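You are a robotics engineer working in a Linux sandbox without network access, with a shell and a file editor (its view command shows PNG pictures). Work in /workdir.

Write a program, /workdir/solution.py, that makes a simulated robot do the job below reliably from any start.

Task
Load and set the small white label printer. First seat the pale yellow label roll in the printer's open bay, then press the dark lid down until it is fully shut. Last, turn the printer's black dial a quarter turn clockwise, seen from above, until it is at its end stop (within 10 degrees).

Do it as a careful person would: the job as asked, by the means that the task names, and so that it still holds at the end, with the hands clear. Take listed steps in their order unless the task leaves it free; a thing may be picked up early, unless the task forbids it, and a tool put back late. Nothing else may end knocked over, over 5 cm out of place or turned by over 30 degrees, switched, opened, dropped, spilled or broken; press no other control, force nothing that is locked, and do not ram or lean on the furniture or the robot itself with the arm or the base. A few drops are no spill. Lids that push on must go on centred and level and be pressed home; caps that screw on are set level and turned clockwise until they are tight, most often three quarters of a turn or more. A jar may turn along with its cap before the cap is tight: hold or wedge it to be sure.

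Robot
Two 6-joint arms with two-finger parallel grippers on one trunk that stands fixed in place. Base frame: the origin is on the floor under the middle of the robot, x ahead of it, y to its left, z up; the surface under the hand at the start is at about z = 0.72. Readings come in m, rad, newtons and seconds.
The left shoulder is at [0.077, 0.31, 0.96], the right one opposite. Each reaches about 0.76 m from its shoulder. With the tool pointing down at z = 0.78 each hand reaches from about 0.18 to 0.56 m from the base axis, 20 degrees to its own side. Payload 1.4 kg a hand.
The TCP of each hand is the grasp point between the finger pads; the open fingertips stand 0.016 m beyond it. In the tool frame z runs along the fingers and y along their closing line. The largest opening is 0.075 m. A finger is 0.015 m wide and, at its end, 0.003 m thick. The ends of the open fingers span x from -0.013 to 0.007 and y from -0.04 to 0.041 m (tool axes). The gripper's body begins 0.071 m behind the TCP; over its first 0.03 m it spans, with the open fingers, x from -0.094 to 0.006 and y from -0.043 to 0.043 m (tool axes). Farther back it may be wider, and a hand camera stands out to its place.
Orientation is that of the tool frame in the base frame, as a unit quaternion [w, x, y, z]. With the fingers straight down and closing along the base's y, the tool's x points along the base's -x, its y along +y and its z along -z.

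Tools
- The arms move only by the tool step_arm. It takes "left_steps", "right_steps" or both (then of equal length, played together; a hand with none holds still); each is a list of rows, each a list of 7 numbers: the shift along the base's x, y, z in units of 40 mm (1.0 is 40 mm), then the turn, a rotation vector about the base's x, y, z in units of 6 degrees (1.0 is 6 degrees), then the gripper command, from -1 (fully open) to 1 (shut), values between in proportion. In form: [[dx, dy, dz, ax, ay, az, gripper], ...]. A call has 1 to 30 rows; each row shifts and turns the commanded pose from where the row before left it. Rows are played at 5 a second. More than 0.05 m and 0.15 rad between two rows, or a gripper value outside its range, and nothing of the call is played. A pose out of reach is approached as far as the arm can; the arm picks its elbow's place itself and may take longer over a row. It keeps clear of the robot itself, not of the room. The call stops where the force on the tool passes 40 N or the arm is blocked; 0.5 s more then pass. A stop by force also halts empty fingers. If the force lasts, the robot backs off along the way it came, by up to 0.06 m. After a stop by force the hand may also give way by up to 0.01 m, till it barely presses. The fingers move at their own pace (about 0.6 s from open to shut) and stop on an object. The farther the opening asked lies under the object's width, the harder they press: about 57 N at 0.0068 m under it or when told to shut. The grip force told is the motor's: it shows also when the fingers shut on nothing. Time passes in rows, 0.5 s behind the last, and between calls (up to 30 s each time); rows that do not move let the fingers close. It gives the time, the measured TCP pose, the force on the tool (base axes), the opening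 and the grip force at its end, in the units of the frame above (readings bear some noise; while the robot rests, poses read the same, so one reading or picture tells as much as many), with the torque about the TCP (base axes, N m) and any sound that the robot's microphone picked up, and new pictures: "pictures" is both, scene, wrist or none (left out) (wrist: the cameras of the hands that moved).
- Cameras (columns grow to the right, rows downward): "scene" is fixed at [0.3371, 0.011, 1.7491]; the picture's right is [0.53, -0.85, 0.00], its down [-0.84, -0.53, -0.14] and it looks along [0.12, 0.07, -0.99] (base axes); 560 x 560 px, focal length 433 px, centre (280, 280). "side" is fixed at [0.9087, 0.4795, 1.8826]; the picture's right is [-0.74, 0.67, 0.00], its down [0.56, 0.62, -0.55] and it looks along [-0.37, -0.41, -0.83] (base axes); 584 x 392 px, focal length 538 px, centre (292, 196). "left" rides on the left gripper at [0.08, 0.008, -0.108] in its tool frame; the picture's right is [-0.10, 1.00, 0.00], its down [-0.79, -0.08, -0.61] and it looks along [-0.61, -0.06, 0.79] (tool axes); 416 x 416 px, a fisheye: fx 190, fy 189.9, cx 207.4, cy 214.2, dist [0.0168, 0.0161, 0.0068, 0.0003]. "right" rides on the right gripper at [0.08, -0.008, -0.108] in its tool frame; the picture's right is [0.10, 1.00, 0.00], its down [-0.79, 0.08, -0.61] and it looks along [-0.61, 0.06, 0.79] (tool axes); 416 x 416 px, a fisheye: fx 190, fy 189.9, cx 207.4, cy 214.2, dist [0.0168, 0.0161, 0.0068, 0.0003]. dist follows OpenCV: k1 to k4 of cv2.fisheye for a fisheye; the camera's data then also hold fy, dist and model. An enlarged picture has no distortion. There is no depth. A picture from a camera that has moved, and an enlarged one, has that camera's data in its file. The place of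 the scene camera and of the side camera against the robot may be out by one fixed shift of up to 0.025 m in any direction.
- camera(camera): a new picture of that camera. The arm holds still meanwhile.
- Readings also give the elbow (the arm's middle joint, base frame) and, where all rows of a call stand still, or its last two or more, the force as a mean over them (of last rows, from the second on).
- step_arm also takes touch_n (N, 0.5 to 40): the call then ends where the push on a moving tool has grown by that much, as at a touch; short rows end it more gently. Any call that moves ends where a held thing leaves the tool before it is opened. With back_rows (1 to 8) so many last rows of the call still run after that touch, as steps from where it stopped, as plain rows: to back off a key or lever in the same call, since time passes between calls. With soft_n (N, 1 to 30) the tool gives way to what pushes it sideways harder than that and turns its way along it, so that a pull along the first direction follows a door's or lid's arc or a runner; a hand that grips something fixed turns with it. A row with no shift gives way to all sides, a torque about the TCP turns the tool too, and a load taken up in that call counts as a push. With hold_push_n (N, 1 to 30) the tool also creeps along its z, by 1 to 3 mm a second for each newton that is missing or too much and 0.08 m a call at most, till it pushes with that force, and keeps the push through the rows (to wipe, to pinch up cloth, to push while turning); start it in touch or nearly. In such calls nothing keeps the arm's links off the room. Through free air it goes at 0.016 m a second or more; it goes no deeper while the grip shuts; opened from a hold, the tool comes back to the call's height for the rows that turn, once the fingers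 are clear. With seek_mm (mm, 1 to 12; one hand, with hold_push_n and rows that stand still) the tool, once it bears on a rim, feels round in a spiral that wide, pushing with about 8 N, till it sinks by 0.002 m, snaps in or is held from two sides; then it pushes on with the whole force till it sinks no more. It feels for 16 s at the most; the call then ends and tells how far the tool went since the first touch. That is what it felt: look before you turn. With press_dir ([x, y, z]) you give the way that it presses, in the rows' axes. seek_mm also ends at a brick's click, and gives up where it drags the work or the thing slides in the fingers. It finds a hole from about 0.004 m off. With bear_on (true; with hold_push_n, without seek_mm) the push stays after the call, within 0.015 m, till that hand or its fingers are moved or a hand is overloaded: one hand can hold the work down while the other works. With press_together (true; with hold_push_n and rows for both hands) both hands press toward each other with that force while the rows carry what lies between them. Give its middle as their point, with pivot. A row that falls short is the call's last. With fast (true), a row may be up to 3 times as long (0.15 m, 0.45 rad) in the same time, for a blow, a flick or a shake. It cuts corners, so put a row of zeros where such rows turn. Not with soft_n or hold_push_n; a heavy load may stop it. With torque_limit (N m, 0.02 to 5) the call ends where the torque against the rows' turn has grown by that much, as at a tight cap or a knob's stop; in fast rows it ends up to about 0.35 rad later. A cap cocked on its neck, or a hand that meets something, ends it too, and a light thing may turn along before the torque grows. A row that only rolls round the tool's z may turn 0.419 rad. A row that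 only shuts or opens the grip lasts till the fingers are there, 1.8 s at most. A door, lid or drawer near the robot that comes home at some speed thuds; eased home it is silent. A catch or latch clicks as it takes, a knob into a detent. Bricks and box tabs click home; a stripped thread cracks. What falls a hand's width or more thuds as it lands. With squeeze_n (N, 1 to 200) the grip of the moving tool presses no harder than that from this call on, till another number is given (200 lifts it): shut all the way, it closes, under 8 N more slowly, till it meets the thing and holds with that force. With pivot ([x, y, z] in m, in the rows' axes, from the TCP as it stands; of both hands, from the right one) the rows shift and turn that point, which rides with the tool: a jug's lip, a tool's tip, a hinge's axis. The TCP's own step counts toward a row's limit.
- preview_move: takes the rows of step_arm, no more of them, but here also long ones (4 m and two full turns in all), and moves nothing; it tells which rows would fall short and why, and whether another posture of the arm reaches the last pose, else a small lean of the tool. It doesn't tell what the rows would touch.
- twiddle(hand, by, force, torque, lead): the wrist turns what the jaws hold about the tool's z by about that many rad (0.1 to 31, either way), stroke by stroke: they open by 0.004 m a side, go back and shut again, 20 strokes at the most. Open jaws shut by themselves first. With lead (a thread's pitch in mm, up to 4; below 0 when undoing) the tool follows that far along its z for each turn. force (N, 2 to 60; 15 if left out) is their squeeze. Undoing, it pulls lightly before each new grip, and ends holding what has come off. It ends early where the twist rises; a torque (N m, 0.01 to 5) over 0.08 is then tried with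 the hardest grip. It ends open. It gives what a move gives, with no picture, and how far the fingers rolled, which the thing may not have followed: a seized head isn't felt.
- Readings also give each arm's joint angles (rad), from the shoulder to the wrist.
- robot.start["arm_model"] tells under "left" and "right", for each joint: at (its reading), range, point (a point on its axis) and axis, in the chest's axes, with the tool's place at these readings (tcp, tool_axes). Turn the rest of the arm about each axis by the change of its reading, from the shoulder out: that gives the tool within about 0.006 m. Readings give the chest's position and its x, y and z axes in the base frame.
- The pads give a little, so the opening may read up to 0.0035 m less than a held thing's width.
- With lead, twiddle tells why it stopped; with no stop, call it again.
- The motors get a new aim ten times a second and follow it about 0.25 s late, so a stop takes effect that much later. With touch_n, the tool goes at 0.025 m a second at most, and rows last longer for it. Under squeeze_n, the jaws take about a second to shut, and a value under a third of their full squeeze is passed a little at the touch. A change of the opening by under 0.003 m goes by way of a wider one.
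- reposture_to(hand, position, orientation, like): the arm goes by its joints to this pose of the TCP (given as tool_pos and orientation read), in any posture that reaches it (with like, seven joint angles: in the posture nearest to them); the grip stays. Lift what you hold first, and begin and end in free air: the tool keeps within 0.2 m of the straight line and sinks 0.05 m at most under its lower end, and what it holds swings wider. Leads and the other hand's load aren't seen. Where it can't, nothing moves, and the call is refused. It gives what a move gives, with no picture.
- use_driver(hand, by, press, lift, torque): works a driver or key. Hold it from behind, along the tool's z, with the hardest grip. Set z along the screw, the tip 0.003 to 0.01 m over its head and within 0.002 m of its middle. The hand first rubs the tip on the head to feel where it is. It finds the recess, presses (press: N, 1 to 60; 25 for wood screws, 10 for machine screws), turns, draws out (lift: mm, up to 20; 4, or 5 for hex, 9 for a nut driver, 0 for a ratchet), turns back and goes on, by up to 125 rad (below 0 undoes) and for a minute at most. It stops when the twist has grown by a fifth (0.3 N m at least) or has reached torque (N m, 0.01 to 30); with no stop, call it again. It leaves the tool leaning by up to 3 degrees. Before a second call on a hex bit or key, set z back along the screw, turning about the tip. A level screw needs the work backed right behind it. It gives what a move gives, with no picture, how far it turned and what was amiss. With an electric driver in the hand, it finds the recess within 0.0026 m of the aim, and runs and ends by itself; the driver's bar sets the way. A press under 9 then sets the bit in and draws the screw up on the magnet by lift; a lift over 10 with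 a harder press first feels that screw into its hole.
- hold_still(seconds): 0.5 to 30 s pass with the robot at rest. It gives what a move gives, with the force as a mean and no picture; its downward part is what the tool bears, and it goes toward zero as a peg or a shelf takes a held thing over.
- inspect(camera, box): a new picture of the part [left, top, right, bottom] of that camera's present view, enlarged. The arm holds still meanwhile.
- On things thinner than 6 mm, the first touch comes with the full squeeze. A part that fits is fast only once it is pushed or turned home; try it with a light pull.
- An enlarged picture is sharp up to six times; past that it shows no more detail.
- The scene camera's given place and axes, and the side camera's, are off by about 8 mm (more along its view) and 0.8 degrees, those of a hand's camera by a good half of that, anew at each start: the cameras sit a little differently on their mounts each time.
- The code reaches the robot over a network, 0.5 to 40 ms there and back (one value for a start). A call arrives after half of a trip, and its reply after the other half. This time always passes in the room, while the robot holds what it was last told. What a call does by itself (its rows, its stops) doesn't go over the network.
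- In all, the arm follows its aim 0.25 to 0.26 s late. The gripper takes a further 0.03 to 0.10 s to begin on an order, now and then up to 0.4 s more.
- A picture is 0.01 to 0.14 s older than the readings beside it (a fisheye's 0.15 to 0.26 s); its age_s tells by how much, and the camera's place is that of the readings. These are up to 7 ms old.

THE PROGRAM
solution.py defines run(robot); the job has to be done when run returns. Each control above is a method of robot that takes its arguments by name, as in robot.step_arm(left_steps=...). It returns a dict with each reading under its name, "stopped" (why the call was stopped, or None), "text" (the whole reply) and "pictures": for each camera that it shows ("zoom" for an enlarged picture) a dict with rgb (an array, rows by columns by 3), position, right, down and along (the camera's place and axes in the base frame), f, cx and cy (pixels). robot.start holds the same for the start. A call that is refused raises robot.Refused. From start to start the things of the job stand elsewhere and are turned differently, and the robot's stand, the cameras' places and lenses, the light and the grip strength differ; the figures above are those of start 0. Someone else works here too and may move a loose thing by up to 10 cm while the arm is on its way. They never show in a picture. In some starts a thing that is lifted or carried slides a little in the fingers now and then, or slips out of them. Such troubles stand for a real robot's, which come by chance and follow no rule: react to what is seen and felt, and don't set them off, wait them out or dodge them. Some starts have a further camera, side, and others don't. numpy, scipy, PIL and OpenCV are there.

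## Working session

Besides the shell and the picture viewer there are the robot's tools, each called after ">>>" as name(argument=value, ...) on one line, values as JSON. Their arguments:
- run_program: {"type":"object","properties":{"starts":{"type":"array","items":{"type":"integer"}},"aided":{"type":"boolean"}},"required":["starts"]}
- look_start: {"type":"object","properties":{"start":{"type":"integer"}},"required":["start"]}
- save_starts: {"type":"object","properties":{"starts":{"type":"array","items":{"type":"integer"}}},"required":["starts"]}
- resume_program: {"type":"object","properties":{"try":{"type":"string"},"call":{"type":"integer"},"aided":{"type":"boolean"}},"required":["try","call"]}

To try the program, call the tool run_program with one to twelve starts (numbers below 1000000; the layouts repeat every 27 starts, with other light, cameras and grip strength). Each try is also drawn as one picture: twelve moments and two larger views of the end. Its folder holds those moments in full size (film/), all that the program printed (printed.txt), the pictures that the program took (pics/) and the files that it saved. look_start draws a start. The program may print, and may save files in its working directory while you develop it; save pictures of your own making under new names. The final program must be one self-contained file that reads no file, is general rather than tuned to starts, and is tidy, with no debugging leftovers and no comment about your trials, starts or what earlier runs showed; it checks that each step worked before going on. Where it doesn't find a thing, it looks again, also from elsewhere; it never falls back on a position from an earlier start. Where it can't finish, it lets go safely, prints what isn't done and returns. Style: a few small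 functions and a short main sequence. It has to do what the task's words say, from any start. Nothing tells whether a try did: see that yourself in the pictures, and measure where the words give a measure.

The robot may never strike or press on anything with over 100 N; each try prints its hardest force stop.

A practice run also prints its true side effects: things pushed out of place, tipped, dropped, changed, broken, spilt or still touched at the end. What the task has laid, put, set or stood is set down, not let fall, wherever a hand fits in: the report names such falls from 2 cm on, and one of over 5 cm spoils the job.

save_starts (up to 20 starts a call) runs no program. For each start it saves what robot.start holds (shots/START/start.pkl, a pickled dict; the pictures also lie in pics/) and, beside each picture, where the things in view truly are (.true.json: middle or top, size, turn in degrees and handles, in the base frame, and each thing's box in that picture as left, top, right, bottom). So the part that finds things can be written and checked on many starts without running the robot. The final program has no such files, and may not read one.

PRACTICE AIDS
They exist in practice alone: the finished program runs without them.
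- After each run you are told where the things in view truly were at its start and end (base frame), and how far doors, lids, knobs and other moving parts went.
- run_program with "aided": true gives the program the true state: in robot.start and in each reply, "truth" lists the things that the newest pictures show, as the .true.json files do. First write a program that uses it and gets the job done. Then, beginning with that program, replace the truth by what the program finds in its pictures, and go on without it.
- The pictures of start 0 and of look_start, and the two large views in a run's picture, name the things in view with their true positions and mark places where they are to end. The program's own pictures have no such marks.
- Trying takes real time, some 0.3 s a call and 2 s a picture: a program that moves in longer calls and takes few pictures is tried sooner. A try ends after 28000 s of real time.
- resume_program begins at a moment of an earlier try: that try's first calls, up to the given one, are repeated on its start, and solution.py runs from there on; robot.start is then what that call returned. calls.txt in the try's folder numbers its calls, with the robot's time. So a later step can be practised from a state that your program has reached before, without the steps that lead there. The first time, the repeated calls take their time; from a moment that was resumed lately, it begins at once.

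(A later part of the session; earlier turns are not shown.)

```bash
cd /workdir && ls && wc -l core.py hand.py task.py full.py && cat task.py
```

```text
a.txt
a0.txt
a1.txt
ba.py
build.sh
clear.py
core.py
core_v1.py
dev.py
devtail.py
dials.pkl
ed.py
exp1.py
exp2.py
exp3.py
fingerpar.pkl
fm.py
full.py
hand.py
hand_old.py
hand_v1.py
kin.py
mont.py
nofixed.py
pics
probe_lid.py
probe_lying.py
rank0.pkl
rank1.pkl
runs
shots
solution.py
start0
t1.py
t10.py
t11.py
t12.py
t13.py
t14.py
t15.py
t16.py
t17.py
t18.py
t19.py
t2.py
t20.py
t21.py
t22.py
t23.py
t24.py
t25.py
t26.py
t27.py
t3.py
t4.py
t5.py
t6.py
t7.py
t8.py
t8b.py
t9.py
tab.py
task.py
task_v1.py
v
vis.py
zm.py
  451 core.py
  159 hand.py
  294 task.py
  904 full.py
 1808 total


# ---------------------------------------------------------------- looking the job over

Overview = namedtuple('Overview', 'wide close printer')
Roll = namedtuple('Roll', 'pose lying')


def overhead_views(robot, hands):
    """Views of the counter with the names of their cameras: the fixed ones, then each hand's from two places."""
    for name in ('scene', 'side'):
        if name in robot.start['pictures']:
            picture = robot.camera(camera=name)['pictures'][name]
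            yield View(picture, camera_pose(picture)), name
    for hand in hands:
        for heading in -np.sign(hand.base[1]) * np.array([35, 10]):
            hand.travel(tool_frame(apply(frame(hand.base, z=heading), (0.5, 0, 0.04)), heading, 35))
            yield hand.view(), hand.side
        hand.withdraw()


def overview(robot, wide, camera):
    """The printer in a view of the counter, made sure of in an enlarged picture."""
    def search_for(lid):
        spots = grid((*WORK_CENTRE, COUNTER_Z), WORK_HALF, 0.016)
        pose, quality = find(wide, printer_model(lid), spots, range(0, 360, 20), [0.01] * 5 + [0.15], 8)
        return (pose, lid), quality

    printer, lid = made_out(best_fit(map(search_for, (LID_OPEN, 0))), 0.42, 'printer')
    picture = robot.inspect(camera=camera, box=wide.box_around(apply(printer, (0, 0, 0.05)), 0.15))['pictures']['zoom']
    close = View(picture, wide.pose @ np.linalg.inv(camera_pose(wide.camera)) @ camera_pose(picture))
    for _ in range(2):
        printer, _ = fit(close, printer_model(lid), printer, [0.005] * 3 + [0.02] * 3)
    return Overview(wide, close, printer)


def survey(robot, hands, read):
    """The printer's pose on the counter and what read tells of it, from the first view that shows both."""
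    for view, camera in overhead_views(robot, hands):
        try:
            seen = overview(robot, view, camera)
            state = read(seen)
        except (Trouble, robot.Refused) as unclear:
            print(f'From the {camera} camera: {unclear}')
            continue
        for hand in hands:
            hand.withdraw()
        return frame((*seen.printer[:2, 3], COUNTER_Z), z=bearing(seen.printer[:, 0])), state
    raise Trouble('no camera gives a clear view')


def without_printer(view, printer):
    return view.cut(apply(printer, printer_model(0).corners))


def find_roll(view, spots, lying, ground=WOOD, expected=()):
    """The best fit of the roll with its middle near one of the spots."""
    spread = [0.008] * 3 + [0.02, 0.02, 0.2 * lying]
    return find(view, roll_model(ground, lying), spots, range(0, 180, 30 if lying else 180), spread, 3, expected)


def read_roll(seen):
    """How the roll stands or lies, in the printer's frame: in the bay, on the counter or on the deck."""
    level = frame(seen.printer[:3, 3], z=bearing(seen.printer[:, 0]))
    mouth = grid((0, BAY[1], RIM_Z), BAY_HALF, 0.03)
    places = [(seen.close.cut(apply(seen.printer, mouth), only=True), grid(BAY, BAY_HALF - 0.022, 0.003), SHADE),
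              (without_printer(seen.wide, seen.printer), grid((0, 0, 0), 0.45, 0.007), WOOD),
              (seen.close, grid((0, -0.06, DECK_Z), (0.065, 0.026), 0.003), SHADE)]

    def search_for(lying, view, spots, ground):
        spots = spots + (0, 0, middle_height(lying))
        pose, quality = find_roll(view, apply(level, spots), lying, ground)
        pose = np.linalg.inv(level) @ pose
        return Roll(frame((*pose[:2, 3], spots[0, 2]), z=bearing(pose[:, 0])), lying), quality

    fits = (search_for(lying, *place) for lying in (False, True) for place in places)
    return made_out(best_fit(fits, sure=0.45), 0.36, 'roll')


def read_lid(seen):
    """Whether the lid is shut: then its whole place is evenly dark, with nothing of the rim or the roll showing."""
    lid, deck = (apply(seen.printer, spots) for spots in (grid((0, BAY[1], HINGE[2] + 0.0025), (0.062, 0.047), 0.002),
                                                          grid((0, -0.05, DECK_Z), (0.06, 0.032), 0.004)))
    if seen.close.shows(np.vstack([lid, deck])).mean() < 0.98:
        raise Trouble('the lid is not in full view')
    lid, deck = (seen.close.sample(seen.close.project(points)).mean(1) for points in (lid, deck))
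    dark, light = np.percentile(lid, (10, 96))
    return light < 0.8 * np.percentile(deck, 70) and light < 1.9 * dark


def read_dial(seen):
    """The dial's angle, clockwise from the printer's y."""
    model, heading = dial_model(), bearing(seen.printer[:, 0])
    guesses = [frame(apply(seen.printer, DIAL), z=heading - angle) for angle in range(-50, 61, 22)]
    fits = [fit(seen.close, model, guess, [0.002] * 3 + [0, 0, 0.15]) for guess in guesses]
    return wrap(heading - bearing(made_out(best_fit(fits, sure=1), 0.3, 'dial')[:, 0]))


def sight_printer(hand, view, printer, lid, reach=0.0):
    """Correct the hand's height and turn by a view of the printer; returns the printer as this hand finds it."""
    spots, spread = grid(printer[:3, 3], reach, 0.008), [0.015] * 3 + [0.05] * 3
    seen = made_out(find(view, printer_model(lid), spots, [bearing(printer[:, 0])], spread, 3), 0.3, 'printer')
    true = printer @ np.linalg.inv(seen) @ hand.pose
    error = between(true, hand.read_pose())
    if abs(error[2]) > 0.035 or np.linalg.norm(error[3:]) > 0.2:
        raise Trouble('the printer does not stand as it did')
    slide = error[:3] * (1, 1, 0)
    hand.correct(shifted(true, slide))
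    return shifted(printer, slide)


def sight_roll(hand, printer, roll, within):
    """The roll as the hand's camera finds it, provided that it is still within so much of its place."""
    whole, spots = hand.view(), grid(roll.pose[:3, 3], 0.01 + within, 0.005)
    settings = (whole, WOOD), (without_printer(whole, printer), WOOD), (whole, SHADE)
    pose, quality = best_fit(find_roll(view, spots, roll.lying, ground, [roll.pose]) for view, ground in settings)
    if quality < 0.2 or np.linalg.norm(between(roll.pose, pose)[:3]) > within:
        raise Trouble('the roll is not where it was')
    return Roll(frame(pose[:3, 3], z=bearing(pose[:, 0])), roll.lying)


# ---------------------------------------------------------------- the three steps

Plan = namedtuple('Plan', 'room hand grasp seat spot')
ENOUGH_ROOM = 0.006


def on_roll(middle, heading, tilt):
    """The tool at a roll, the fingers' front edges passing a little above its middle."""
    return tool_frame(middle + (0, 0, 0.006 + 0.007 / np.sin(np.radians(tilt))), heading, tilt)


def plan_move(hand, printer, roll, place):
    """The grasp, and the tool's pose and the roll's middle at the place, with the most room at one common tilt."""
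    obstacles = Model([*printer_model(LID_OPEN).solids, cylinder(0.0137, (0, RIDGE_TOP), BLACK, frame(DIAL))])

    def room(pose, opening):
        points = apply(np.linalg.inv(printer) @ pose, np.vstack(hand_parts(opening)))
        points = np.vstack([points, points + (0, 0, 0.04)])
        return min(obstacles.clearance(points), points[:, 2].min(), hand.slack(pose) / 2.2, 2 * ENOUGH_ROOM)

    middle = roll.pose[:3, 3]
    turns = (0, 15, -15, 30, -30, 45, -45)
    if roll.lying:
        across = wrap(2 * (bearing(roll.pose[:, 1]) - hand.radial(middle))) / 2
        turns = (across, across + 15, across - 15)
    spots = [(place + (-turn / 2000, back, middle_height(roll.lying)), 90 + turn)
             for back in (0, 0.003, 0.006, 0.009) for turn in (0, 5, -5, 10, -10)]
    plans = []
    for tilt in range(28, 53, 2):
        grasps = [on_roll(middle, hand.radial(middle) + turn, tilt) for turn in turns]
        grasp = max(grasps, key=lambda pose: room(pose, MAX_OPEN))
        seats = [(on_roll(spot, heading, tilt), spot) for spot, heading in spots]
        seat, spot = max(seats, key=lambda s: room(printer @ s[0], LET_GO))
        plans.append(Plan(min(room(grasp, MAX_OPEN), room(printer @ seat, LET_GO)), hand, grasp, seat, spot))
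    return max(plans, key=lambda plan: plan.room)


def choose_move(hands, printer, roll):
    """The hand to take the roll and the place to bring it to: the bay, or first the front if that gains room."""
    def best_plan(roll, place):
        nearest_first = sorted(hands, key=lambda hand: np.linalg.norm(roll.pose[:3, 3] - hand.base))
        plans = [plan_move(hand, printer, roll, place) for hand in nearest_first]
        return max(plans, key=lambda plan: min(plan.room, ENOUGH_ROOM))

    direct = best_plan(roll, BAY)
    if direct.room < ENOUGH_ROOM:
        fetched = Roll(printer @ frame(FRONT + (0, 0, middle_height(roll.lying))), roll.lying)
        fetch, load = best_plan(roll, FRONT), best_plan(fetched, BAY)
        if min(fetch.room, load.room) > direct.room + 0.001:
            return fetch.hand, FRONT
    if direct.room < -0.003:
        raise Trouble('neither hand can get at the roll')
    return direct.hand, BAY


def pick_roll(hand, printer, roll, place):
    """Come down on the roll, looking at each stage, and take it; returns the plan and the roll in the tool's frame."""
    plan = plan_move(hand, printer, roll, place)
    for height, within in ((0.12, 0.035), (0.05, 0.02)):
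        hand.travel(hand.reaching(raised(plan.grasp, height)))
        roll = sight_roll(hand, printer, roll, within)
        plan = plan_move(hand, printer, roll, place)
    hand.settle(plan.grasp, 0.002)
    roll = sight_roll(hand, printer, roll, 0.008)
    hand.take()
    return plan, np.linalg.inv(hand.pose) @ roll.pose


def load_roll(hands, printer, roll):
    """Take the roll, see how it sits in the fingers and where the printer is, and set it down."""
    hand, place = choose_move(hands, printer, Roll(printer @ roll.pose, roll.lying))
    hand.opening = MAX_OPEN
    along_arm = frame(printer[:3, 3], z=hand.radial(printer[:3, 3]))
    hand.travel(hand.reaching(along_arm @ tool_frame((-0.065, 0, 0.17), 0, 30), 0.05))
    printer = sight_printer(hand, hand.view(), printer, LID_OPEN, 0.048)
    plan, held = pick_roll(hand, printer, Roll(printer @ roll.pose, roll.lying), place)
    hand.carry(printer @ shifted(plan.seat, (0, -0.025, 0.11)))
    view, model, guess = hand.view(), roll_model(None, roll.lying), hand.pose @ held
    fits = [align(view, model, raised(guess, -sunk), guess, [0.005] * 3 + [0.06] * 3) for sunk in (0, 0.005, 0.01)]
    seen, _ = max(fits, key=lambda f: f[1])
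    held = np.linalg.inv(hand.pose) @ seen
    printer = sight_printer(hand, view.cut(apply(seen, model.corners)), printer, LID_OPEN)
    hand.set_down(printer @ shifted(plan.seat, plan.spot - apply(plan.seat, held[:3, 3])))


def roll_is_seated(roll):
    return np.all(np.abs(roll.pose[:3, 3] - BAY) < (*BAY_HALF, 0.03))


def facing(hands, printer, heading):
    """The hand whose arm, reaching for the printer, points most nearly along the heading."""
    return min(hands, key=lambda hand: abs(wrap(hand.radial(printer[:3, 3]) - heading)))


def with_tip_at(point, pose):
    return shifted(pose, point - apply(pose, FINGERTIP))


def shut_lid(hands, printer, _):
    """Swing the lid over from behind with the shut fingertips, then press it home."""
    heading = bearing(printer[:, 1]) + 75
    hand = facing(hands, printer, heading)

    def over_lid(angle, gap):
        tip = apply(printer @ lid_frame(angle), (0.04, -0.08, 0.0025 + gap))
        return hand.first_in_reach([with_tip_at(tip, tool_frame(tip, heading, tilt)) for tilt in range(25, 55)], 0.03)

    hand.opening = 0
    hand.travel(hand.reaching(tool_frame(apply(printer, (0.1, 0.06, 0.22)), heading, 25), 0.05))
    printer = sight_printer(hand, hand.view(), printer, LID_OPEN, 0.048)
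    hand.travel(hand.reaching(raised(over_lid(LID_OPEN, 0.03), 0.07)))
    hand.settle(over_lid(LID_OPEN, 0.03), 0.004)
    hand.travel(*[over_lid(angle, 0.002) for angle in np.arange(LID_OPEN, 10, -15)], pace=0.01)
    hand.settle(over_lid(0, 0.01), 0.004)
    hand.step(over_lid(0, -0.012), pace=0.006)


def turn_dial(hands, printer, dial):
    """Straddle the dial's ridge, close lightly on it and turn until the soft wrist bears against the stop."""
    hand = facing(hands, printer, bearing(printer[:, 1]))

    def on_dial(angle, height=0.0):
        tip = apply(printer, DIAL + (0, 0, DISC_TOP + 0.007 + height))
        leans = sorted(range(-30, 31), key=abs)
        poses = [with_tip_at(tip, tool_frame(tip, bearing(printer[:, 1]) - angle, tilt, lean)) for lean in leans]
        return hand.first_in_reach(poses, 0.025)

    hand.opening = ASTRIDE
    hand.travel(hand.reaching(printer @ tool_frame(DIAL + (0, 0, 0.1), 120, 25), 0.04))
    printer = sight_printer(hand, hand.view(), printer, 0, 0.048)
    above = apply(printer, DIAL + (0, 0, 0.05))
    tilt = max(range(20, 46), key=lambda t: min(hand.slack(tool_frame(above, hand.radial(above), t)), 0.035))
    hand.settle(on_dial(dial, 0.03), 0.004)
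    printer = sight_printer(hand, hand.view(), printer, 0)
    if hand.settle(on_dial(dial), 0.002) > 0.005:
        raise Trouble("the fingers did not get astride the dial's ridge")
    path = [on_dial(angle) for angle in np.linspace(dial, DIAL_STOP + 8, 9)[1:]]
    try:
        hand.grip(0.0072 + 0.01 * abs(path[-1][2, 1]))
        for pose in path:
            hand.step(pose)
    finally:
        hand.grip(ASTRIDE)


# ---------------------------------------------------------------- the job

def carry_out(robot, hands, read, is_done, act, tries=8):
    """Draw back, look and act on what is seen, until a look shows that the step is done; tells whether it did."""
    for tries_left in range(tries, -1, -1):
        try:
            for hand in hands:
                hand.withdraw()
            printer, state = survey(robot, hands, read)
            if is_done(state):
                return True
            if tries_left:
                act(hands, printer, state)
        except (Trouble, robot.Refused) as trouble:
            print(f'Trouble: {trouble}')
    return False


def run(robot):
    hands = Hand(robot, 'left'), Hand(robot, 'right')
    steps = {'seating the roll': (read_roll, roll_is_seated, load_roll),
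             'shutting the lid': (read_lid, bool, shut_lid),
             'turning the dial': (read_dial, lambda dial: dial > DIAL_STOP - 5, turn_dial)}
    for done, step in enumerate(steps.values()):
        if not carry_out(robot, hands, *step):
            print(f'Not done: {", ".join(list(steps)[done:])}.')
            return
    print('Done: the roll is seated, the lid is shut and the dial is at its stop.')
```

```bash
cd /workdir && cat core.py
```

```text
"""Seat the label roll in the printer's bay, shut the lid and turn the dial to its end stop."""
import copy
import itertools
from collections import namedtuple

import cv2
import numpy as np
from scipy.ndimage import map_coordinates
from scipy.spatial.transform import Rotation

COUNTER_Z = 0.72
WORK_CENTRE, WORK_HALF = (0.52, 0.0), (0.34, 0.5)

# Printer frame: origin under its middle, x to its right, y toward the hinge, z up.
DECK_Z, RIM_Z = 0.0495, 0.078
BAY, BAY_HALF = np.array([0.0, 0.0365, 0.012]), np.array([0.06, 0.045])
FRONT = np.array([0.0, -0.165, 0.0])
HINGE = np.array([0.0, 0.087, 0.082])
LID_LENGTH, LID_OPEN = 0.1015, 105.0
DIAL = np.array([-0.025, -0.0537, DECK_Z])
DISC_TOP, RIDGE_TOP, DIAL_STOP = 0.0065, 0.0208, 60.0
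ROLL_RADIUS, ROLL_HEIGHT = 0.026, 0.045

# Tool frame: a finger's sections (z, x of its back edge, thickness) and its outline as the hand's camera sees it.
MAX_OPEN = 0.075
FINGERTIP = np.array([0.002, 0.0, 0.016])
FINGER = np.array([(0.016, -0.002, 0.003), (0.005, -0.013, 0.0055), (-0.0065, -0.026, 0.007), (-0.028, -0.05, 0.015),
                   (-0.045, -0.07, 0.023), (-0.052, -0.094, 0.025), (-0.07, -0.094, 0.027)])
FINGER_OUTLINE = 0.001 * np.array([(5, 23.7, -48), (5, 14.5, -26.5), (5, 6.7, -6.5), (5, 5.5, 3), (5, 2.7, 17.2),
                                   (2, 0.4, 17.2), (-7, -1.2, 6), (-19, -0.4, -6.5), (-45, 2.2, -29)])

WHITE, BLACK, SLATE, BLUE = (215, 212, 203), (38, 37, 35), (58, 57, 66), (135, 172, 203)
YELLOW, CORE, WOOD, SHADE = (234, 225, 159), (55, 52, 42), (180, 150, 100), (150, 148, 140)
SIDE_LIGHT = np.array([0.62, 0.55, 0.44])
SURE = 0.58


class Trouble(Exception):
    """A step did not go as it should."""


# ---------------------------------------------------------------- geometry

def frame(pos=(0, 0, 0), **turns):
    """A 4x4 pose from a position and turns in degrees about moving axes, in the order given."""
    pose = np.eye(4)
    if turns:
        pose[:3, :3] = Rotation.from_euler(''.join(turns).upper(), [list(turns.values())], degrees=True).as_matrix()[0]
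    pose[:3, 3] = pos
    return pose


def tool_frame(pos, heading, tilt, lean=0):
    """The tool pointing down, its tip swung by tilt toward the heading and by lean to the left of that."""
    return frame(pos, z=heading, x=lean, y=180 - tilt)


def shifted(pose, shift):
    return frame(shift) @ pose


def raised(pose, height):
    return shifted(pose, (0, 0, height))


def apply(pose, points):
    return np.asarray(points) @ pose[:3, :3].T + pose[:3, 3]


def nudge(pose, twist, centre):
    """The pose shifted by twist[:3] and turned by twist[3:] about its own point centre."""
    out = pose.copy()
    out[:3, :3] = Rotation.from_rotvec(twist[3:]).as_matrix() @ pose[:3, :3]
    out[:3, 3] = apply(pose, centre) + twist[:3] - out[:3, :3] @ centre
    return out


def between(start, end):
    """The shift and the rotation vector that lead from one pose to another."""
    return np.r_[end[:3, 3] - start[:3, 3], Rotation.from_matrix(end[:3, :3] @ start[:3, :3].T).as_rotvec()]


def unit(v):
    return v / (np.linalg.norm(v, axis=-1, keepdims=True) + 1e-12)


def bearing(v):
    return np.degrees(np.arctan2(v[1], v[0]))


def wrap(angle):
    return (angle + 180) % 360 - 180


def grid(centre, half, step):
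    xs, ys = (np.arange(c - h, c + h + 1e-9, step) for c, h in zip(centre, np.broadcast_to(half, 2)))
    return np.array([(x, y, centre[2]) for x in xs for y in ys])


def tones(rgb):
    """Brightness, blueness and greenness; exposure and colour cast only offset them."""
    r, g, b = np.moveaxis(np.log(np.asarray(rgb, np.float32) + 12), -1, 0)
    return np.stack([(r + g + b) / 3, 2 * (b - g), 5 * (g - r)], -1)


def along_lines(lines, step):
    """Points about a step apart on straight lines given by their ends, and the lines' directions there."""
    span = lines[:, 1] - lines[:, 0]
    counts = np.maximum(1, np.rint(np.linalg.norm(span, axis=1) / step)).astype(int)
    which = np.repeat(np.arange(len(lines)), counts)
    part = np.concatenate([(np.arange(n) + 0.5) / n for n in counts])
    return lines[which, 0] + part[:, None] * span[which], unit(span)[which]


class Prism:
    """A convex outline between two heights, placed by a pose; share weighs it in comparisons of colour."""

    def __init__(self, outline, heights, colour, pose=None, share=1.0):
        pose = frame() if pose is None else pose
        self.colour, self.share = np.array(colour, float), share
        self.foot, self.top = (apply(pose, [(*p, z) for p in outline]) for z in heights)
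        up = pose[:3, 2]
        self.normals = np.vstack([unit(np.cross(np.roll(self.foot, -1, 0) - self.foot, up)), up, -up])
        self.offsets = np.sum(self.normals * np.vstack([self.foot, self.top[0], self.foot[0]]), 1)

    def distance(self, points):
        beyond = self.normals @ points.T - self.offsets[:, None]
        side, end = beyond[:-2].max(0), beyond[-2:].max(0)
        return np.where((side > 0) & (end > 0), np.hypot(side, end), np.maximum(side, end))

    def hides(self, points, eye):
        """Which points lie behind this solid, seen from the eye."""
        rate = self.normals @ (eye - points).T + 1e-12
        cross = (self.offsets[:, None] - 3e-4 - self.normals @ points.T) / rate
        return np.where(rate < 0, cross, 0).max(0) < np.where(rate > 0, cross, 1).min(0)

    def edges(self, eye):
        """The ends of the edges that can show from the eye; a round side shows only its silhouette."""
        facing = (self.normals @ eye > self.offsets)[:-2]
        upright = (facing != np.roll(facing, 1)) | (len(facing) == 4)
        rings = [np.stack([ring, np.roll(ring, -1, 0)], 1) for ring in (self.foot, self.top)]
        return np.vstack(rings + [np.stack([self.foot, self.top], 1)[upright]])

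    def surface(self, density, rng):
        """Points spread over the faces, with their normals and their colours in light from above."""
        foot, top = self.foot, self.top
        foot_on, top_on = np.roll(foot, -1, 0), np.roll(top, -1, 0)
        triangles = np.vstack([np.stack(np.broadcast_arrays(*corners), 1) for corners in (
            (foot, foot_on, top), (top_on, top, foot_on), (top, top_on, top.mean(0)), (foot_on, foot, foot.mean(0)))])
        normals = np.cross(triangles[:, 1] - triangles[:, 0], triangles[:, 2] - triangles[:, 0])
        area, count = np.cumsum(np.linalg.norm(normals, axis=1)), int(density * self.share) + 1
        pick = np.searchsorted(area, (np.arange(count) + 0.5) / count * area[-1])
        points = np.einsum('ij,ijk->ik', rng.dirichlet(np.ones(3), count), triangles[pick])
        normals = unit(normals[pick])
        return points, normals, self.colour * (SIDE_LIGHT + (1 - SIDE_LIGHT) * np.clip(normals[:, 2:], 0, 1))


def box(x, y, z, colour, pose=None, share=1.0):
    return Prism([(x[0], y[0]), (x[1], y[0]), (x[1], y[1]), (x[0], y[1])], z, colour, pose, share)


def cylinder(radius, z, colour, pose=None, share=1.0):
    angle = np.linspace(0, 2 * np.pi, 32, endpoint=False)
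    return Prism(radius * np.c_[np.cos(angle), np.sin(angle)], z, colour, pose, share)


# ---------------------------------------------------------------- models of the things

class Model:
    """A thing's solids and the patch of ground around it."""

    def __init__(self, solids, ground=None, step=0.003):
        self.solids, self.ground, self.step, self.samples = solids, ground, step, {}
        corners = [np.vstack([s.foot, s.top]) for s in solids]
        self.corners, self.centre = np.vstack(corners), np.mean([c.mean(0) for c in corners], 0)

    def clearance(self, points):
        return min(s.distance(points).min() for s in self.solids)

    def visible(self, points, eye):
        return ~np.any([s.hides(points, eye) for s in self.solids], 0)

    def patches(self, eye, density):
        """Visible surface points and the tones expected there."""
        if density not in self.samples:
            rng = np.random.default_rng(0)
            parts = [s.surface(density, rng) for s in [*self.solids, self.ground] if s]
            self.samples[density] = [np.vstack(column) for column in zip(*parts)]
        points, normals, colours = self.samples[density]
        keep = np.flatnonzero(np.sum(unit(eye - points) * normals, 1) > 0.15)
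        keep = keep[self.visible(points[keep], eye)]
        return points[keep], tones(colours[keep])

    def contours(self, eye):
        """Visible points on the edges, and the edges' directions."""
        points, tangents = along_lines(np.vstack([s.edges(eye) for s in self.solids]), self.step)
        keep = self.visible(points, eye)
        return points[keep], tangents[keep]


class Fingers:
    """The dark outline of the two open fingers against whatever lies behind them."""
    centre = np.zeros(3)

    def __init__(self, opening):
        line = FINGER_OUTLINE + (0, opening / 2, 0)
        lines = [np.stack([one[:-1], one[1:]], 1) for one in (line, line[::-1] * (1, -1, 1))]
        self.points, self.tangents = along_lines(np.vstack(lines), 0.002)

    def contours(self, eye):
        return self.points, self.tangents

    def patches(self, eye, density):
        out = unit(np.cross(self.tangents, eye - self.points))
        points = np.vstack([self.points + gap * out for gap in (-0.0012, 0.0012, 0.003)])
        return points, tones(np.repeat([BLACK, (150, 145, 135), (150, 145, 135)], len(out), 0))


def lid_frame(angle):
    return frame(HINGE, x=-angle)


def printer_model(lid):
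    wide, deep, high = (-0.065, 0.065), (-0.0085, 0.0815), (0, RIM_Z)
    return Model([box(wide, (-0.0865, -0.0135), (0, DECK_Z), WHITE, share=5),
                  box(wide, (-0.0135, -0.0085), high, WHITE), box(wide, (0.0815, 0.0865), high, WHITE),
                  box((-0.065, -0.06), deep, high, WHITE), box((0.06, 0.065), deep, high, WHITE),
                  box((-0.06, 0.06), deep, (0, BAY[2]), WHITE, share=2),
                  box((0.0238, 0.0532), (-0.066, -0.0468), (DECK_Z, 0.0603), BLUE, share=1.2),
                  cylinder(0.0145, (0, DISC_TOP), BLACK, frame(DIAL), 1.2),
                  box((-0.016, 0.016), (-0.099, -0.09), (0.0025, 0.016), SLATE, lid_frame(lid), 0.1),
                  box(wide, (-LID_LENGTH, 0), (-0.0025, 0.0025), SLATE, lid_frame(lid), 3)],
                 box((-0.095, 0.095), (-0.12, 0.07), (-0.001, 0), WOOD, share=5))


def dial_model():
    """The dial on its deck: disc, ridge, the ridge's lit top and the white mark, which points along y."""
    top, mark = (RIDGE_TOP, RIDGE_TOP + 4e-4), (RIDGE_TOP + 4e-4, RIDGE_TOP + 8e-4)
    return Model([cylinder(0.0137, (0, DISC_TOP), (52, 52, 50), share=6),
                  box((-0.0027, 0.0027), (-0.0126, 0.0126), (DISC_TOP, RIDGE_TOP), (32, 32, 30), share=16),
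                  box((-0.00185, 0.00185), (-0.0117, 0.0117), top, (76, 76, 74), share=8),
                  box((-0.001, 0.001), (0.0023, 0.0113), mark, (240, 240, 235), share=4)],
                 cylinder(0.02, (-0.001, 0), (190, 188, 180), share=8), step=0.001)


def middle_height(lying):
    return ROLL_RADIUS if lying else ROLL_HEIGHT / 2


def roll_model(ground=WOOD, lying=False):
    """The roll about its middle, standing or lying along its x, on a ground of that colour or in the air."""
    half, pose = ROLL_HEIGHT / 2, frame(y=90 * lying)
    ends = [cylinder(0.0076, z, CORE, pose, 0.5) for z in ((half, half + 4e-4), (-half - 4e-4, -half))]
    below = middle_height(lying)
    return Model([cylinder(ROLL_RADIUS, (-half, half), YELLOW, pose, 7), *ends],
                 ground and cylinder(0.052, (-below - 0.001, -below), ground, share=5), step=0.002)


def hand_parts(opening):
    """Points on the two fingers, the gripper's body and its camera, in the tool frame."""
    heights = np.arange(0.016, -0.071, -0.004)
    back, thick = (np.interp(-heights, -FINGER[:, 0], FINGER[:, k]) for k in (1, 2))
    finger = np.array([(x, opening / 2 + y, z) for z, b, t in zip(heights, back, thick)
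                       for x in np.linspace(b, 0.007, 4) for y in (0, t)])
    body = list(itertools.product(np.linspace(-0.094, 0.006, 5), np.linspace(-0.055, 0.055, 5), (-0.068, -0.1)))
    cube = list(itertools.product((-0.012, 0.012), (-0.02, 0, 0.02), (-0.012, 0.012)))
    stalk = np.linspace((0, 0, -0.119), (0.08, 0, -0.119), 9)
    camera = np.vstack([apply(frame((0.092, 0, -0.124), y=-37.5), cube), stalk])
    return [finger, finger * (1, -1, 1), np.array(body), camera]


# ---------------------------------------------------------------- fitting models to pictures

def camera_pose(picture):
    pose = frame(picture['position'])
    pose[:3, :3] = Rotation.from_matrix(np.column_stack([picture[k] for k in ('right', 'down', 'along')])).as_matrix()
    return pose


class View:
    """A picture, the pose of its camera and a mask of the part that shows the room."""

    def __init__(self, picture, pose):
        self.camera, self.pose = picture, pose
        self.rgb = np.asarray(picture['rgb'], np.float32)
        self.tones = tones(cv2.GaussianBlur(self.rgb, (0, 0), 0.8))
        self.open = np.zeros(self.rgb.shape[:2], np.uint8)
        self.open[3:-3, 3:-3] = 1
        if 'dist' in picture:
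            rows, cols = np.indices(self.open.shape)
            self.open[np.hypot(cols - picture['cx'], rows - picture['cy']) > 1.14 * picture['f']] = 0

    def project(self, points):
        """Pixel indices (column, row) of points in the base frame."""
        cam = self.camera
        x, y, z = self.pose[:3, :3].T @ (points.reshape(-1, 3) - self.pose[:3, 3]).T
        if 'dist' in cam:
            off = np.sqrt(x * x + y * y) + 1e-12
            theta = np.arctan2(off, z)
            scale = theta * np.polyval([*cam['dist'][::-1], 1], theta ** 2) / off
        else:
            scale = 1 / np.maximum(z, 1e-3)
        pixels = x * scale * cam['f'] + cam['cx'], y * scale * cam.get('fy', cam['f']) + cam['cy']
        return np.stack(pixels, -1).reshape(*points.shape[:-1], 2) - 0.5

    def index(self, pixels):
        height, width = self.open.shape
        cols, rows = (np.clip(pixels[..., k] + 0.5, 0, n - 1).astype(np.int32) for k, n in enumerate((width, height)))
        return rows * width + cols

    def shows(self, points):
        return self.open.take(self.index(self.project(points))) > 0

    def cut(self, points, only=False):
        """The view without, or else with only, what lies behind the convex body around these points."""
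        hull = cv2.convexHull(np.clip(self.project(points), -3000, 3000).astype(np.int32))
        behind = cv2.polylines(cv2.fillConvexPoly(np.zeros_like(self.open), hull, 1), [hull], True, int(not only), 5)
        view = copy.copy(self)
        view.open = self.open * (behind == only)
        return view

    def sample(self, pixels):
        at = [pixels[..., 1], pixels[..., 0]]
        return np.stack([map_coordinates(self.rgb[..., k], at, order=1, mode='nearest') for k in range(3)], -1)

    def eye_in(self, pose):
        return apply(np.linalg.inv(pose), self.pose[:3, 3])

    def box_around(self, point, radius):
        """The box of pixels around a ball, for an enlarged picture."""
        pixels = self.project(point + radius * np.vstack([self.pose[:3, :2].T, -self.pose[:3, :2].T]))
        corners = np.clip([pixels.min(0), pixels.max(0) + 1], 0, self.open.shape[::-1])
        return [int(v) for v in corners.ravel()]


def likeness(view, points, expected, needed=0.5):
    """Agreement (up to 1) of seen and expected tones for several placings of the points, of which a share must show."""
    index = view.index(view.project(points))
    shown = view.open.take(index).astype(np.float32)
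    seen = view.tones.reshape(-1, 3).take(index, 0) * shown[..., None]
    count = shown.sum(1) + 1e-6
    seen_sum, expected_sum = np.ones(len(expected), np.float32) @ seen, shown @ expected
    seen = seen.reshape(len(seen), -1)
    both = seen @ expected.ravel() - (seen_sum * expected_sum).sum(1) / count
    power = np.einsum('ij,ij->i', seen, seen) + shown @ (expected ** 2).sum(1)
    power -= (seen_sum ** 2 + expected_sum ** 2).sum(1) / count
    return np.minimum(1, count / (needed * len(expected) + 1)) * 2 * both / (power + 0.01 * count)


def likeness_at(view, model, pose):
    points, expected = model.patches(view.eye_in(pose), 120)
    return likeness(view, apply(pose, points)[None], expected)[0]


def scan(view, model, spots, headings, count):
    """The likeliest few poses among the spots and headings, no two alike."""
    cells = np.floor(spots[:, :2] / 0.2) @ (1, 1000)
    found, given = [], []
    for cell, heading in itertools.product(np.unique(cells), headings):
        group = spots[cells == cell]
        pose = frame(group.mean(0), z=heading)
        points, expected = model.patches(view.eye_in(pose), 16)
        scores = likeness(view, points @ pose[:3, :3].T + group[:, None], expected, needed=1)
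        found += [(scores[i], group[i], heading) for i in np.argsort(-scores)[:10]]
    for _, spot, heading in sorted(found, key=lambda f: -f[0]):
        if all(np.linalg.norm(spot - place) > 0.03 or abs(wrap(heading - turn)) > 45 for place, turn in given):
            given.append((spot, heading))
        if len(given) == count:
            break
    return [frame(spot, z=heading) for spot, heading in given]


def search(view, model, pose, spread):
    """The pose near the given one whose colours agree best with the picture, by a cross-entropy search."""
    rng = np.random.default_rng(0)
    mean, cov = np.zeros(6), np.diag(np.square(spread) + 1e-12)
    for step in range(10):
        if step % 4 == 0:
            points, expected = model.patches(view.eye_in(nudge(pose, mean, model.centre)), 50)
            points = (points - model.centre) @ pose[:3, :3].T
        twists = rng.multivariate_normal(mean, cov, 1200 if step == 0 else 300)
        turned = points @ Rotation.from_rotvec(twists[:, 3:]).as_matrix().transpose(0, 2, 1)
        scores = likeness(view, turned + (apply(pose, model.centre) + twists[:, :3])[:, None], expected)
        scores -= 0.002 * np.sum((twists / (np.asarray(spread) + 1e-5)) ** 2, 1)
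        best = twists[np.argsort(-scores)[:25]]
        mean, cov = best.mean(0), 0.3 * cov + 0.9 * np.cov(best.T)
    return nudge(pose, mean, model.centre)


def edge_offsets(view, points, tangents, reach):
    """For each contour point: its pixel, its normal, the way to the picture's edge and the trust in that (0 to 1)."""
    pixels = view.project(points)
    along = unit(view.project(points + 1e-4 * tangents) - pixels)
    normals = along[:, ::-1] * (1, -1)
    steps = np.arange(-reach - 1, reach + 1.01, 0.5)
    line = pixels[:, None] + steps[:, None] * normals[:, None]
    profile = np.sqrt(5 + np.mean([view.sample(line + k * along[:, None]) for k in (-1.5, 0, 1.5)], 0))
    slope = np.linalg.norm(profile[:, 2:] - profile[:, :-2], axis=2)
    before, here, after, steps = slope[:, :-2], slope[:, 1:-1], slope[:, 2:], steps[2:-2]
    peaks = here * ((here >= before) & (here > after))
    at = np.arange(len(points)), np.argmax(peaks * np.exp(-0.5 * (steps / (0.6 * reach)) ** 2), 1)
    fraction = (after[at] - before[at]) / (np.abs(2 * here[at] - before[at] - after[at]) + 1e-6)
    trust = np.where(view.open.take(view.index(line)).all(1), np.minimum(peaks[at] / 1.2, 1), np.nan)
    return pixels, normals, steps[at[1]] + 0.25 * np.clip(fraction, -1, 1), trust


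def align(view, model, pose, guess, spread):
    """The pose that puts the model's edges on the picture's, and the share of its edges that then match."""
    stiffness = (np.asarray(spread) + 1e-6) ** -2
    for reach in (8, 6, 5, 4, 3, 3, 2, 2):
        points, tangents = model.contours(view.eye_in(pose))
        pixels, normals, offset, trust = edge_offsets(view, apply(pose, points), tangents @ pose[:3, :3].T, reach)
        moved = [view.project(apply(nudge(pose, 1e-5 * e, model.centre), points)) for e in np.eye(6)]
        slope = np.stack([np.sum((m - pixels) * normals, 1) / 1e-5 for m in moved], 1)
        strayed = between(guess @ frame(model.centre), pose @ frame(model.centre))
        step = np.zeros(6)
        for _ in range(8):
            weight = 0.3 * np.nan_to_num(trust) / (1 + ((offset - slope @ step) / (0.35 * reach)) ** 2) ** 2
            step = np.linalg.solve((slope.T * weight) @ slope + np.diag(stiffness),
                                   (slope.T * weight) @ offset - stiffness * strayed)
        pose = nudge(pose, step, model.centre)
    matched = (np.abs(offset - slope @ step) < 1.2) & (trust > 0.2)
    return pose, matched.sum() / max(np.isfinite(trust).sum(), 0.3 * len(points), 1)


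def fit(view, model, guess, spread):
    """The model's pose near the guess, and how well its edges and colours match the picture (up to 1)."""
    fits = [align(view, model, start, guess, spread) for start in (guess, search(view, model, guess, spread))]
    return max(((pose, edges * likeness_at(view, model, pose)) for pose, edges in fits), key=lambda f: f[1])


def best_fit(fits, sure=SURE):
    """The first of the (result, quality) pairs that is sure, or else the best one."""
    best = None, -np.inf
    for candidate in fits:
        best = max(best, candidate, key=lambda f: f[1])
        if best[1] > sure:
            break
    return best


def find(view, model, spots, headings, spread, count, expected=()):
    """The best fit of the model from so many of the likeliest spots and headings, or from where it is expected."""
    return best_fit(fit(view, model, pose, spread) for pose in [*scan(view, model, spots, headings, count), *expected])


def made_out(found, least, name):
    result, quality = found
    if quality < least:
        raise Trouble(f'the {name} cannot be made out')
    return result
```

```bash
cd /workdir && cat hand.py; cat devtail.py; cat build.sh; cat ed.py; cat zm.py
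```

```text
# ---------------------------------------------------------------- the arms

WRIST, WRIST_LINK, SHOULDER_OUT, ARM_SPAN = (-0.044, 0, -0.166), 0.074, 0.02, 0.516
ROW_UNITS = np.repeat([0.04, np.radians(6)], 3)
MOST_LAG = np.array([0.02, 0.02, 0.045, 0.09, 0.09, 0.09])
PARK, CARRY_HEIGHT = np.array([0.25, 0.33, 1.02]), 0.13
HELD_WIDTH, LET_GO, ASTRIDE = 0.038, 0.062, 0.032


class Hand:
    """One arm, its readings corrected by what its camera has seen."""

    def __init__(self, robot, side):
        self.robot, self.side, self.reading = robot, side, robot.start
        self.base = np.add(robot.start['chest position'], (*robot.start['arm_model'][side]['point'][0][:2], 0))
        self.offset, self.skew, self.lag = np.zeros(3), frame(), np.zeros(6)
        self.aim, self.opening, self.taken_at = self.read_pose(), MAX_OPEN, None
        picture = robot.start['pictures'][side]
        fingers, _ = fit(View(picture, camera_pose(picture)), Fingers(self.width), self.aim, [0.004] * 6)
        self.mount = np.linalg.inv(fingers) @ camera_pose(picture)

    def read(self, name):
        return np.asarray(self.reading[f'{self.side}_{name}'])

    def read_pose(self):
        pose = frame(self.read('tool_pos'))
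        pose[:3, :3] = Rotation.from_quat(np.roll(self.read('orientation'), -1)).as_matrix()
        return pose

    @property
    def width(self):
        return float(self.read('gripper_width'))

    @property
    def pose(self):
        return shifted(self.read_pose(), self.offset) @ self.skew

    def correct(self, true):
        """Take this as the tool's true pose."""
        read = self.read_pose()
        self.offset = (true - read)[:3, 3]
        self.skew[:3, :3] = read[:3, :3].T @ true[:3, :3]

    def as_read(self, pose):
        return shifted(pose, -self.offset) @ self.skew.T

    def view(self):
        """A new picture, less the part that the fingers and the gripper's body hide."""
        view = View(self.robot.camera(camera=self.side)['pictures'][self.side], self.pose @ self.mount)
        for part in hand_parts(self.width)[:3]:
            view = view.cut(apply(self.pose, part))
        return view

    def radial(self, point):
        return bearing(point - self.base)

    def slack(self, pose):
        """How much farther the arm could stretch with its tool at this pose."""
        pose = self.as_read(pose)
        wrist = apply(pose, WRIST) - self.base
        out = unit(wrist * (1, 1, 0))
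        link = -unit(out * (out @ pose[:3, 2]) + (0, 0, pose[2, 2]))
        return ARM_SPAN - np.linalg.norm(wrist + WRIST_LINK * link - SHOULDER_OUT * out)

    def first_in_reach(self, poses, spare):
        """The first of the poses that leaves the arm so much to spare, or else the nearest."""
        return max(poses, key=lambda pose: min(self.slack(pose), spare))

    def reaching(self, pose, spare=0.03):
        """The pose, drawn in toward the shoulder as far as the arm needs to get there."""
        inward = unit((self.base - pose[:3, 3]) * (1, 1, 0))
        return self.first_in_reach([shifted(pose, way * inward) for way in np.arange(0, 0.15, 0.003)], spare)

    def drive(self, aims, pace=0.03, rest=2):
        """Lead the commanded pose through the aims in straight lines."""
        rows, grip = [], 1 - 2 * self.opening / MAX_OPEN
        for aim in aims:
            step = between(self.aim, aim)
            count = int(max(np.linalg.norm(step[:3]) / pace, np.linalg.norm(step[3:]) / 0.1)) + 1
            rows += [[*(step / count / ROW_UNITS).tolist(), grip]] * count
            self.aim = aim
        rows += [[0] * 6 + [grip]] * rest
        for first in range(0, len(rows), 30):
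            self.reading = self.robot.step_arm(**{f'{self.side}_steps': rows[first:first + 30]})
            short = self.reading['stopped'] or 'out of reach' in self.reading['text']
            if short:
                self.aim, self.lag = self.read_pose(), np.zeros(6)
            if self.taken_at is not None and self.width < HELD_WIDTH:
                self.taken_at = None
                raise Trouble('the roll slipped out of the fingers')
            if short:
                raise Trouble(self.reading['stopped'] or f'the {self.side} arm cannot reach that far')

    def travel(self, *goals, pace=0.03):
        self.lag = np.zeros(6)
        self.drive([self.as_read(goal) for goal in goals], pace)

    def step(self, goal, pace=0.03):
        """A short move that allows for the lag found so far."""
        self.drive([nudge(self.as_read(goal), self.lag, np.zeros(3))], pace)

    def settle(self, goal, within=0.003, tries=5):
        """Go to the pose, leading the soft joints by as much as they lag; returns the distance left."""
        for _ in range(tries):
            self.step(goal)
            missing = between(self.pose, goal)
            error = np.abs(missing * (1, 1, 1, 0.1, 0.1, 0.1)).max()
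            if error < within:
                break
            self.lag = np.clip(self.lag + 0.8 * missing, -MOST_LAG, MOST_LAG)
        if error > 0.015:
            raise Trouble(f'something is in the way of the {self.side} hand')
        return error

    def swing_up(self, height):
        """Rise by the shoulder alone, so that the friction of the other joints cannot bend the path."""
        arm = apply(self.aim, WRIST) - self.base
        turn = np.cross(arm, (0, 0, 1)) * height / np.sum(arm[:2] ** 2)
        shoulder = apply(np.linalg.inv(self.aim), self.base)
        self.drive([nudge(self.aim, np.r_[0, 0, 0, turn], shoulder)], pace=0.015)

    def grip(self, opening):
        self.opening, self.taken_at = opening, None
        self.drive([], rest=6)

    def take(self):
        self.grip(0)
        if self.width < HELD_WIDTH:
            self.grip(MAX_OPEN)
            raise Trouble('the fingers missed the roll')
        self.taken_at = self.pose

    def carry(self, goal):
        """Lift what is held over the printer's rim and bring it to the pose."""
        if self.pose[2, 3] < self.taken_at[2, 3] + CARRY_HEIGHT / 2:
            self.swing_up(0.05)
        lifted = raised(self.pose, self.taken_at[2, 3] + CARRY_HEIGHT - self.pose[2, 3])
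        self.travel(self.reaching(lifted, 0.02), self.reaching(goal, 0.02))

    def set_down(self, goal):
        """Lower what is held until it rests at the pose, and let go of it."""
        self.settle(self.reaching(raised(goal, 0.08), 0.015), 0.005)
        self.settle(raised(goal, 0.04), 0.004)
        self.settle(raised(goal, 0.012))
        self.settle(raised(goal, -0.002), 0.004, tries=2)
        self.grip(LET_GO)

    def withdraw(self):
        """Put back what is still held, rise clear of the things and draw back out of the cameras' way."""
        if self.taken_at is not None:
            self.carry(raised(self.taken_at, CARRY_HEIGHT))
            self.set_down(self.taken_at)
        if self.pose[2, 3] < COUNTER_Z + 0.15:
            self.swing_up(0.08)
        home = tool_frame(PARK * (1, np.sign(self.base[1]), 1), 0, 0)
        if np.linalg.norm(between(self.pose, home)) > 0.06:
            self.travel(home)


# ---- development logging
import pickle as _pickle, time as _time
_print, _out = print, open('log.txt', 'w')


def print(*a):
    _print(*a, file=_out, flush=True)
    if str(a[0]).startswith(('Not done', 'Trouble', 'From')):
        _print(*a)


_log = []


def _overlay(view, model, pose, scale=2):
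    im = view.rgb.copy()
    im[view.open == 0] *= 0.7
    im = cv2.resize(im.astype(np.uint8), None, fx=scale, fy=scale, interpolation=cv2.INTER_CUBIC)
    p, _ = model.contours(view.eye_in(pose))
    for u, v in (view.project(apply(pose, p)) + .5) * scale - .5:
        if abs(u) < 5000 and abs(v) < 5000:
            cv2.circle(im, (int(round(u * 8)), int(round(v * 8))), 7, (255, 0, 255), -1, cv2.LINE_AA, 3)
    return im


def _kind(model):
    n = len(model.solids)
    return 'printer' if n > 5 else 'dial' if model.step == 0.001 else 'roll'


_find = find


def find(view, model, spots, headings, spread, *a):
    t = _time.process_time()
    pose, q = _find(view, model, spots, headings, spread, *a)
    print('  find#%d' % len(_log), _kind(model), 'q %.2f' % q, np.round(pose[:3, 3], 4), 'yaw %.1f' % bearing(pose[:, 0]), 'nh', len(headings), 'f %d' % view.camera['f'], 'cpu %.1f' % (_time.process_time() - t))
    _log.append((view, model, pose, q))
    return pose, q


def _brief(r):
    return [(t['name'][-5:], t['now']) if 'now' in t else (t['name'][-5:], t.get('centre'), t.get('yaw'), t.get('tilt')) for t in r.get('truth', [])
            if t['name'] in ('label roll', 'price label printer', 'label roll lid', 'price dial')]


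_overview = overview


def overview(robot, wide, camera):
    o = _overview(robot, wide, camera)
    lid, deck = (apply(o.printer, spots) for spots in (grid((0, BAY[1], HINGE[2] + 0.0025), (0.062, 0.047), 0.002), grid((0, -0.05, DECK_Z), (0.06, 0.032), 0.004)))
    lid, deck = (o.close.sample(o.close.project(points)).mean(1) for points in (lid, deck))
    dark, light = np.percentile(lid, (10, 96))
    print('  overview#%d' % len(_log), camera, np.round(o.printer[:3, 3], 4), 'yaw %.1f' % bearing(o.printer[:, 0]), 'LID %.2f %.2f' % (light / np.percentile(deck, 70), light / dark))
    _log.append((o.close, printer_model(0 if light < 0.8 * np.percentile(deck, 70) else 105), o.printer, 0))
    return o


_survey = survey


def survey(robot, hands, read):
    p, s = _survey(robot, hands, read)
    print('SURVEY', read.__name__, (np.round(s.pose[:3, 3], 4), round(bearing(s.pose[:, 0])), s.lying) if isinstance(s, Roll) else round(float(s), 1))
    return p, s


_sight = sight_printer


def sight_printer(hand, *a):
    p = _sight(hand, *a)
    print('  sighted', np.round(p[:3, 3], 4), 'dz %.4f' % hand.offset[2], 'skew', np.round(np.degrees(Rotation.from_matrix(hand.skew[:3, :3]).as_rotvec()), 1))
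    return p


_plan = plan_move


def plan_move(hand, printer, roll, place):
    p = _plan(hand, printer, roll, place)
    g, s = p.grasp, p.seat
    print('  plan', hand.side, 'bay' if place is BAY else 'front', 'room %.4f tilt %.0f heading %.0f radial %.0f slack %.3f %.3f' % (p.room, np.degrees(np.arccos(-g[2, 2])), bearing(g[:, 2]), hand.radial(g[:3, 3]), hand.slack(g), hand.slack(printer @ s)), p.spot, 'turn %.0f' % (bearing(s[:, 2]) - 90))
    return p


_best = best_fit


def best_fit(fits, sure=SURE):
    if sure == 1:
        print('  dials', [(round(float(bearing(p[:, 0])), 1), round(float(q), 2)) for p, q in fits])
    return _best(fits, sure)


_align = align


def align(view, model, pose, guess, spread):
    p, e = _align(view, model, pose, guess, spread)
    if getattr(model, 'ground', 1) is None:
        print('  held#%d share %.2f' % (len(_log), e), np.round(between(guess, p) * (1000, 1000, 1000, 57, 57, 57), 1))
        _log.append((view, model, p, e))
    return p, e


_drive = Hand.drive


def _move(self, *a, **kw):
    try:
        _drive(self, *a, **kw)
    finally:
        e = between(self.aim, self.read_pose()) + self.lag
        print('   mv', self.side[0], 't', self.reading['time'], np.round(self.pose[:3, 3], 4), 'err', np.round(e[:3] * 1000, 1), np.round(np.degrees(e[3:]), 1),
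              'lag', np.round(self.lag * (1000, 1000, 1000, 57, 57, 57)).astype(int), 'F', self.read('force'), 'M', self.read('torque'), 'w', self.read('gripper_width'), self.read('grasp_force'), 'slack %.3f' % self.slack(self.pose), self.reading['stopped'] or '',
              [l for l in self.reading['text'].split('\n') if not l.startswith(('left_', 'right_', 'chest', 'time', 'left joints', 'right joints', 'stopped', 'truth'))] or '')


Hand.drive = _move
_run = run


class _Spy:
    def __init__(self, robot):
        self._r = robot

    def __getattr__(self, name):
        return getattr(self._r, name)

    def camera(self, **kw):
        r = self._r.camera(**kw)
        if r.get('truth'):
            print('   TRUE', kw['camera'], _brief(r))
        return r


def run(robot):
    try:
        _run(_Spy(robot))
    finally:
        for k, (view, model, pose, quality) in enumerate(_log):
            im = _overlay(view, model, pose)
            cv2.putText(im, '%d q%.2f' % (k, quality), (10, 40), 0, 1.2, (0, 255, 0), 2)
            cv2.imwrite('fit%02d.jpg' % k, im[..., ::-1])
        _pickle.dump([dict(camera=v.camera, cam=v.pose, open=np.packbits(v.open), kind=_kind(m), pose=p, q=q) for v, m, p, q in _log], open('fits.pkl', 'wb'))
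cat core.py hand.py task.py > full.py; cat full.py devtail.py > solution.py; python -c "import full"
def sub(fn, old, new):
    s=open(fn).read()
    assert s.count(old)==1,(fn,old,s.count(old))
    open(fn,'w').write(s.replace(old,new))
def cut(fn,a,b,new):
    s=open(fn).read()
    i=s.index(a); j=s.index(b,i) if b else len(s)
    open(fn,'w').write(s[:i]+new+s[j:])
import sys,glob,cv2,re
from mont import montage
ims=[]
for a in sys.argv[1:]:
    run,ks=a.split(':')
    for k in ks.split(','): ims.append(cv2.imread(glob.glob(f'runs/{run}/fit{int(k):02d}.jpg')[0])[...,::-1])
n=len(ims);cols=2 if n<=4 else 3 if n<=9 else 4
s=min(800,1700//cols)
montage(ims,cols,'v/fits.png',(s,s))
```

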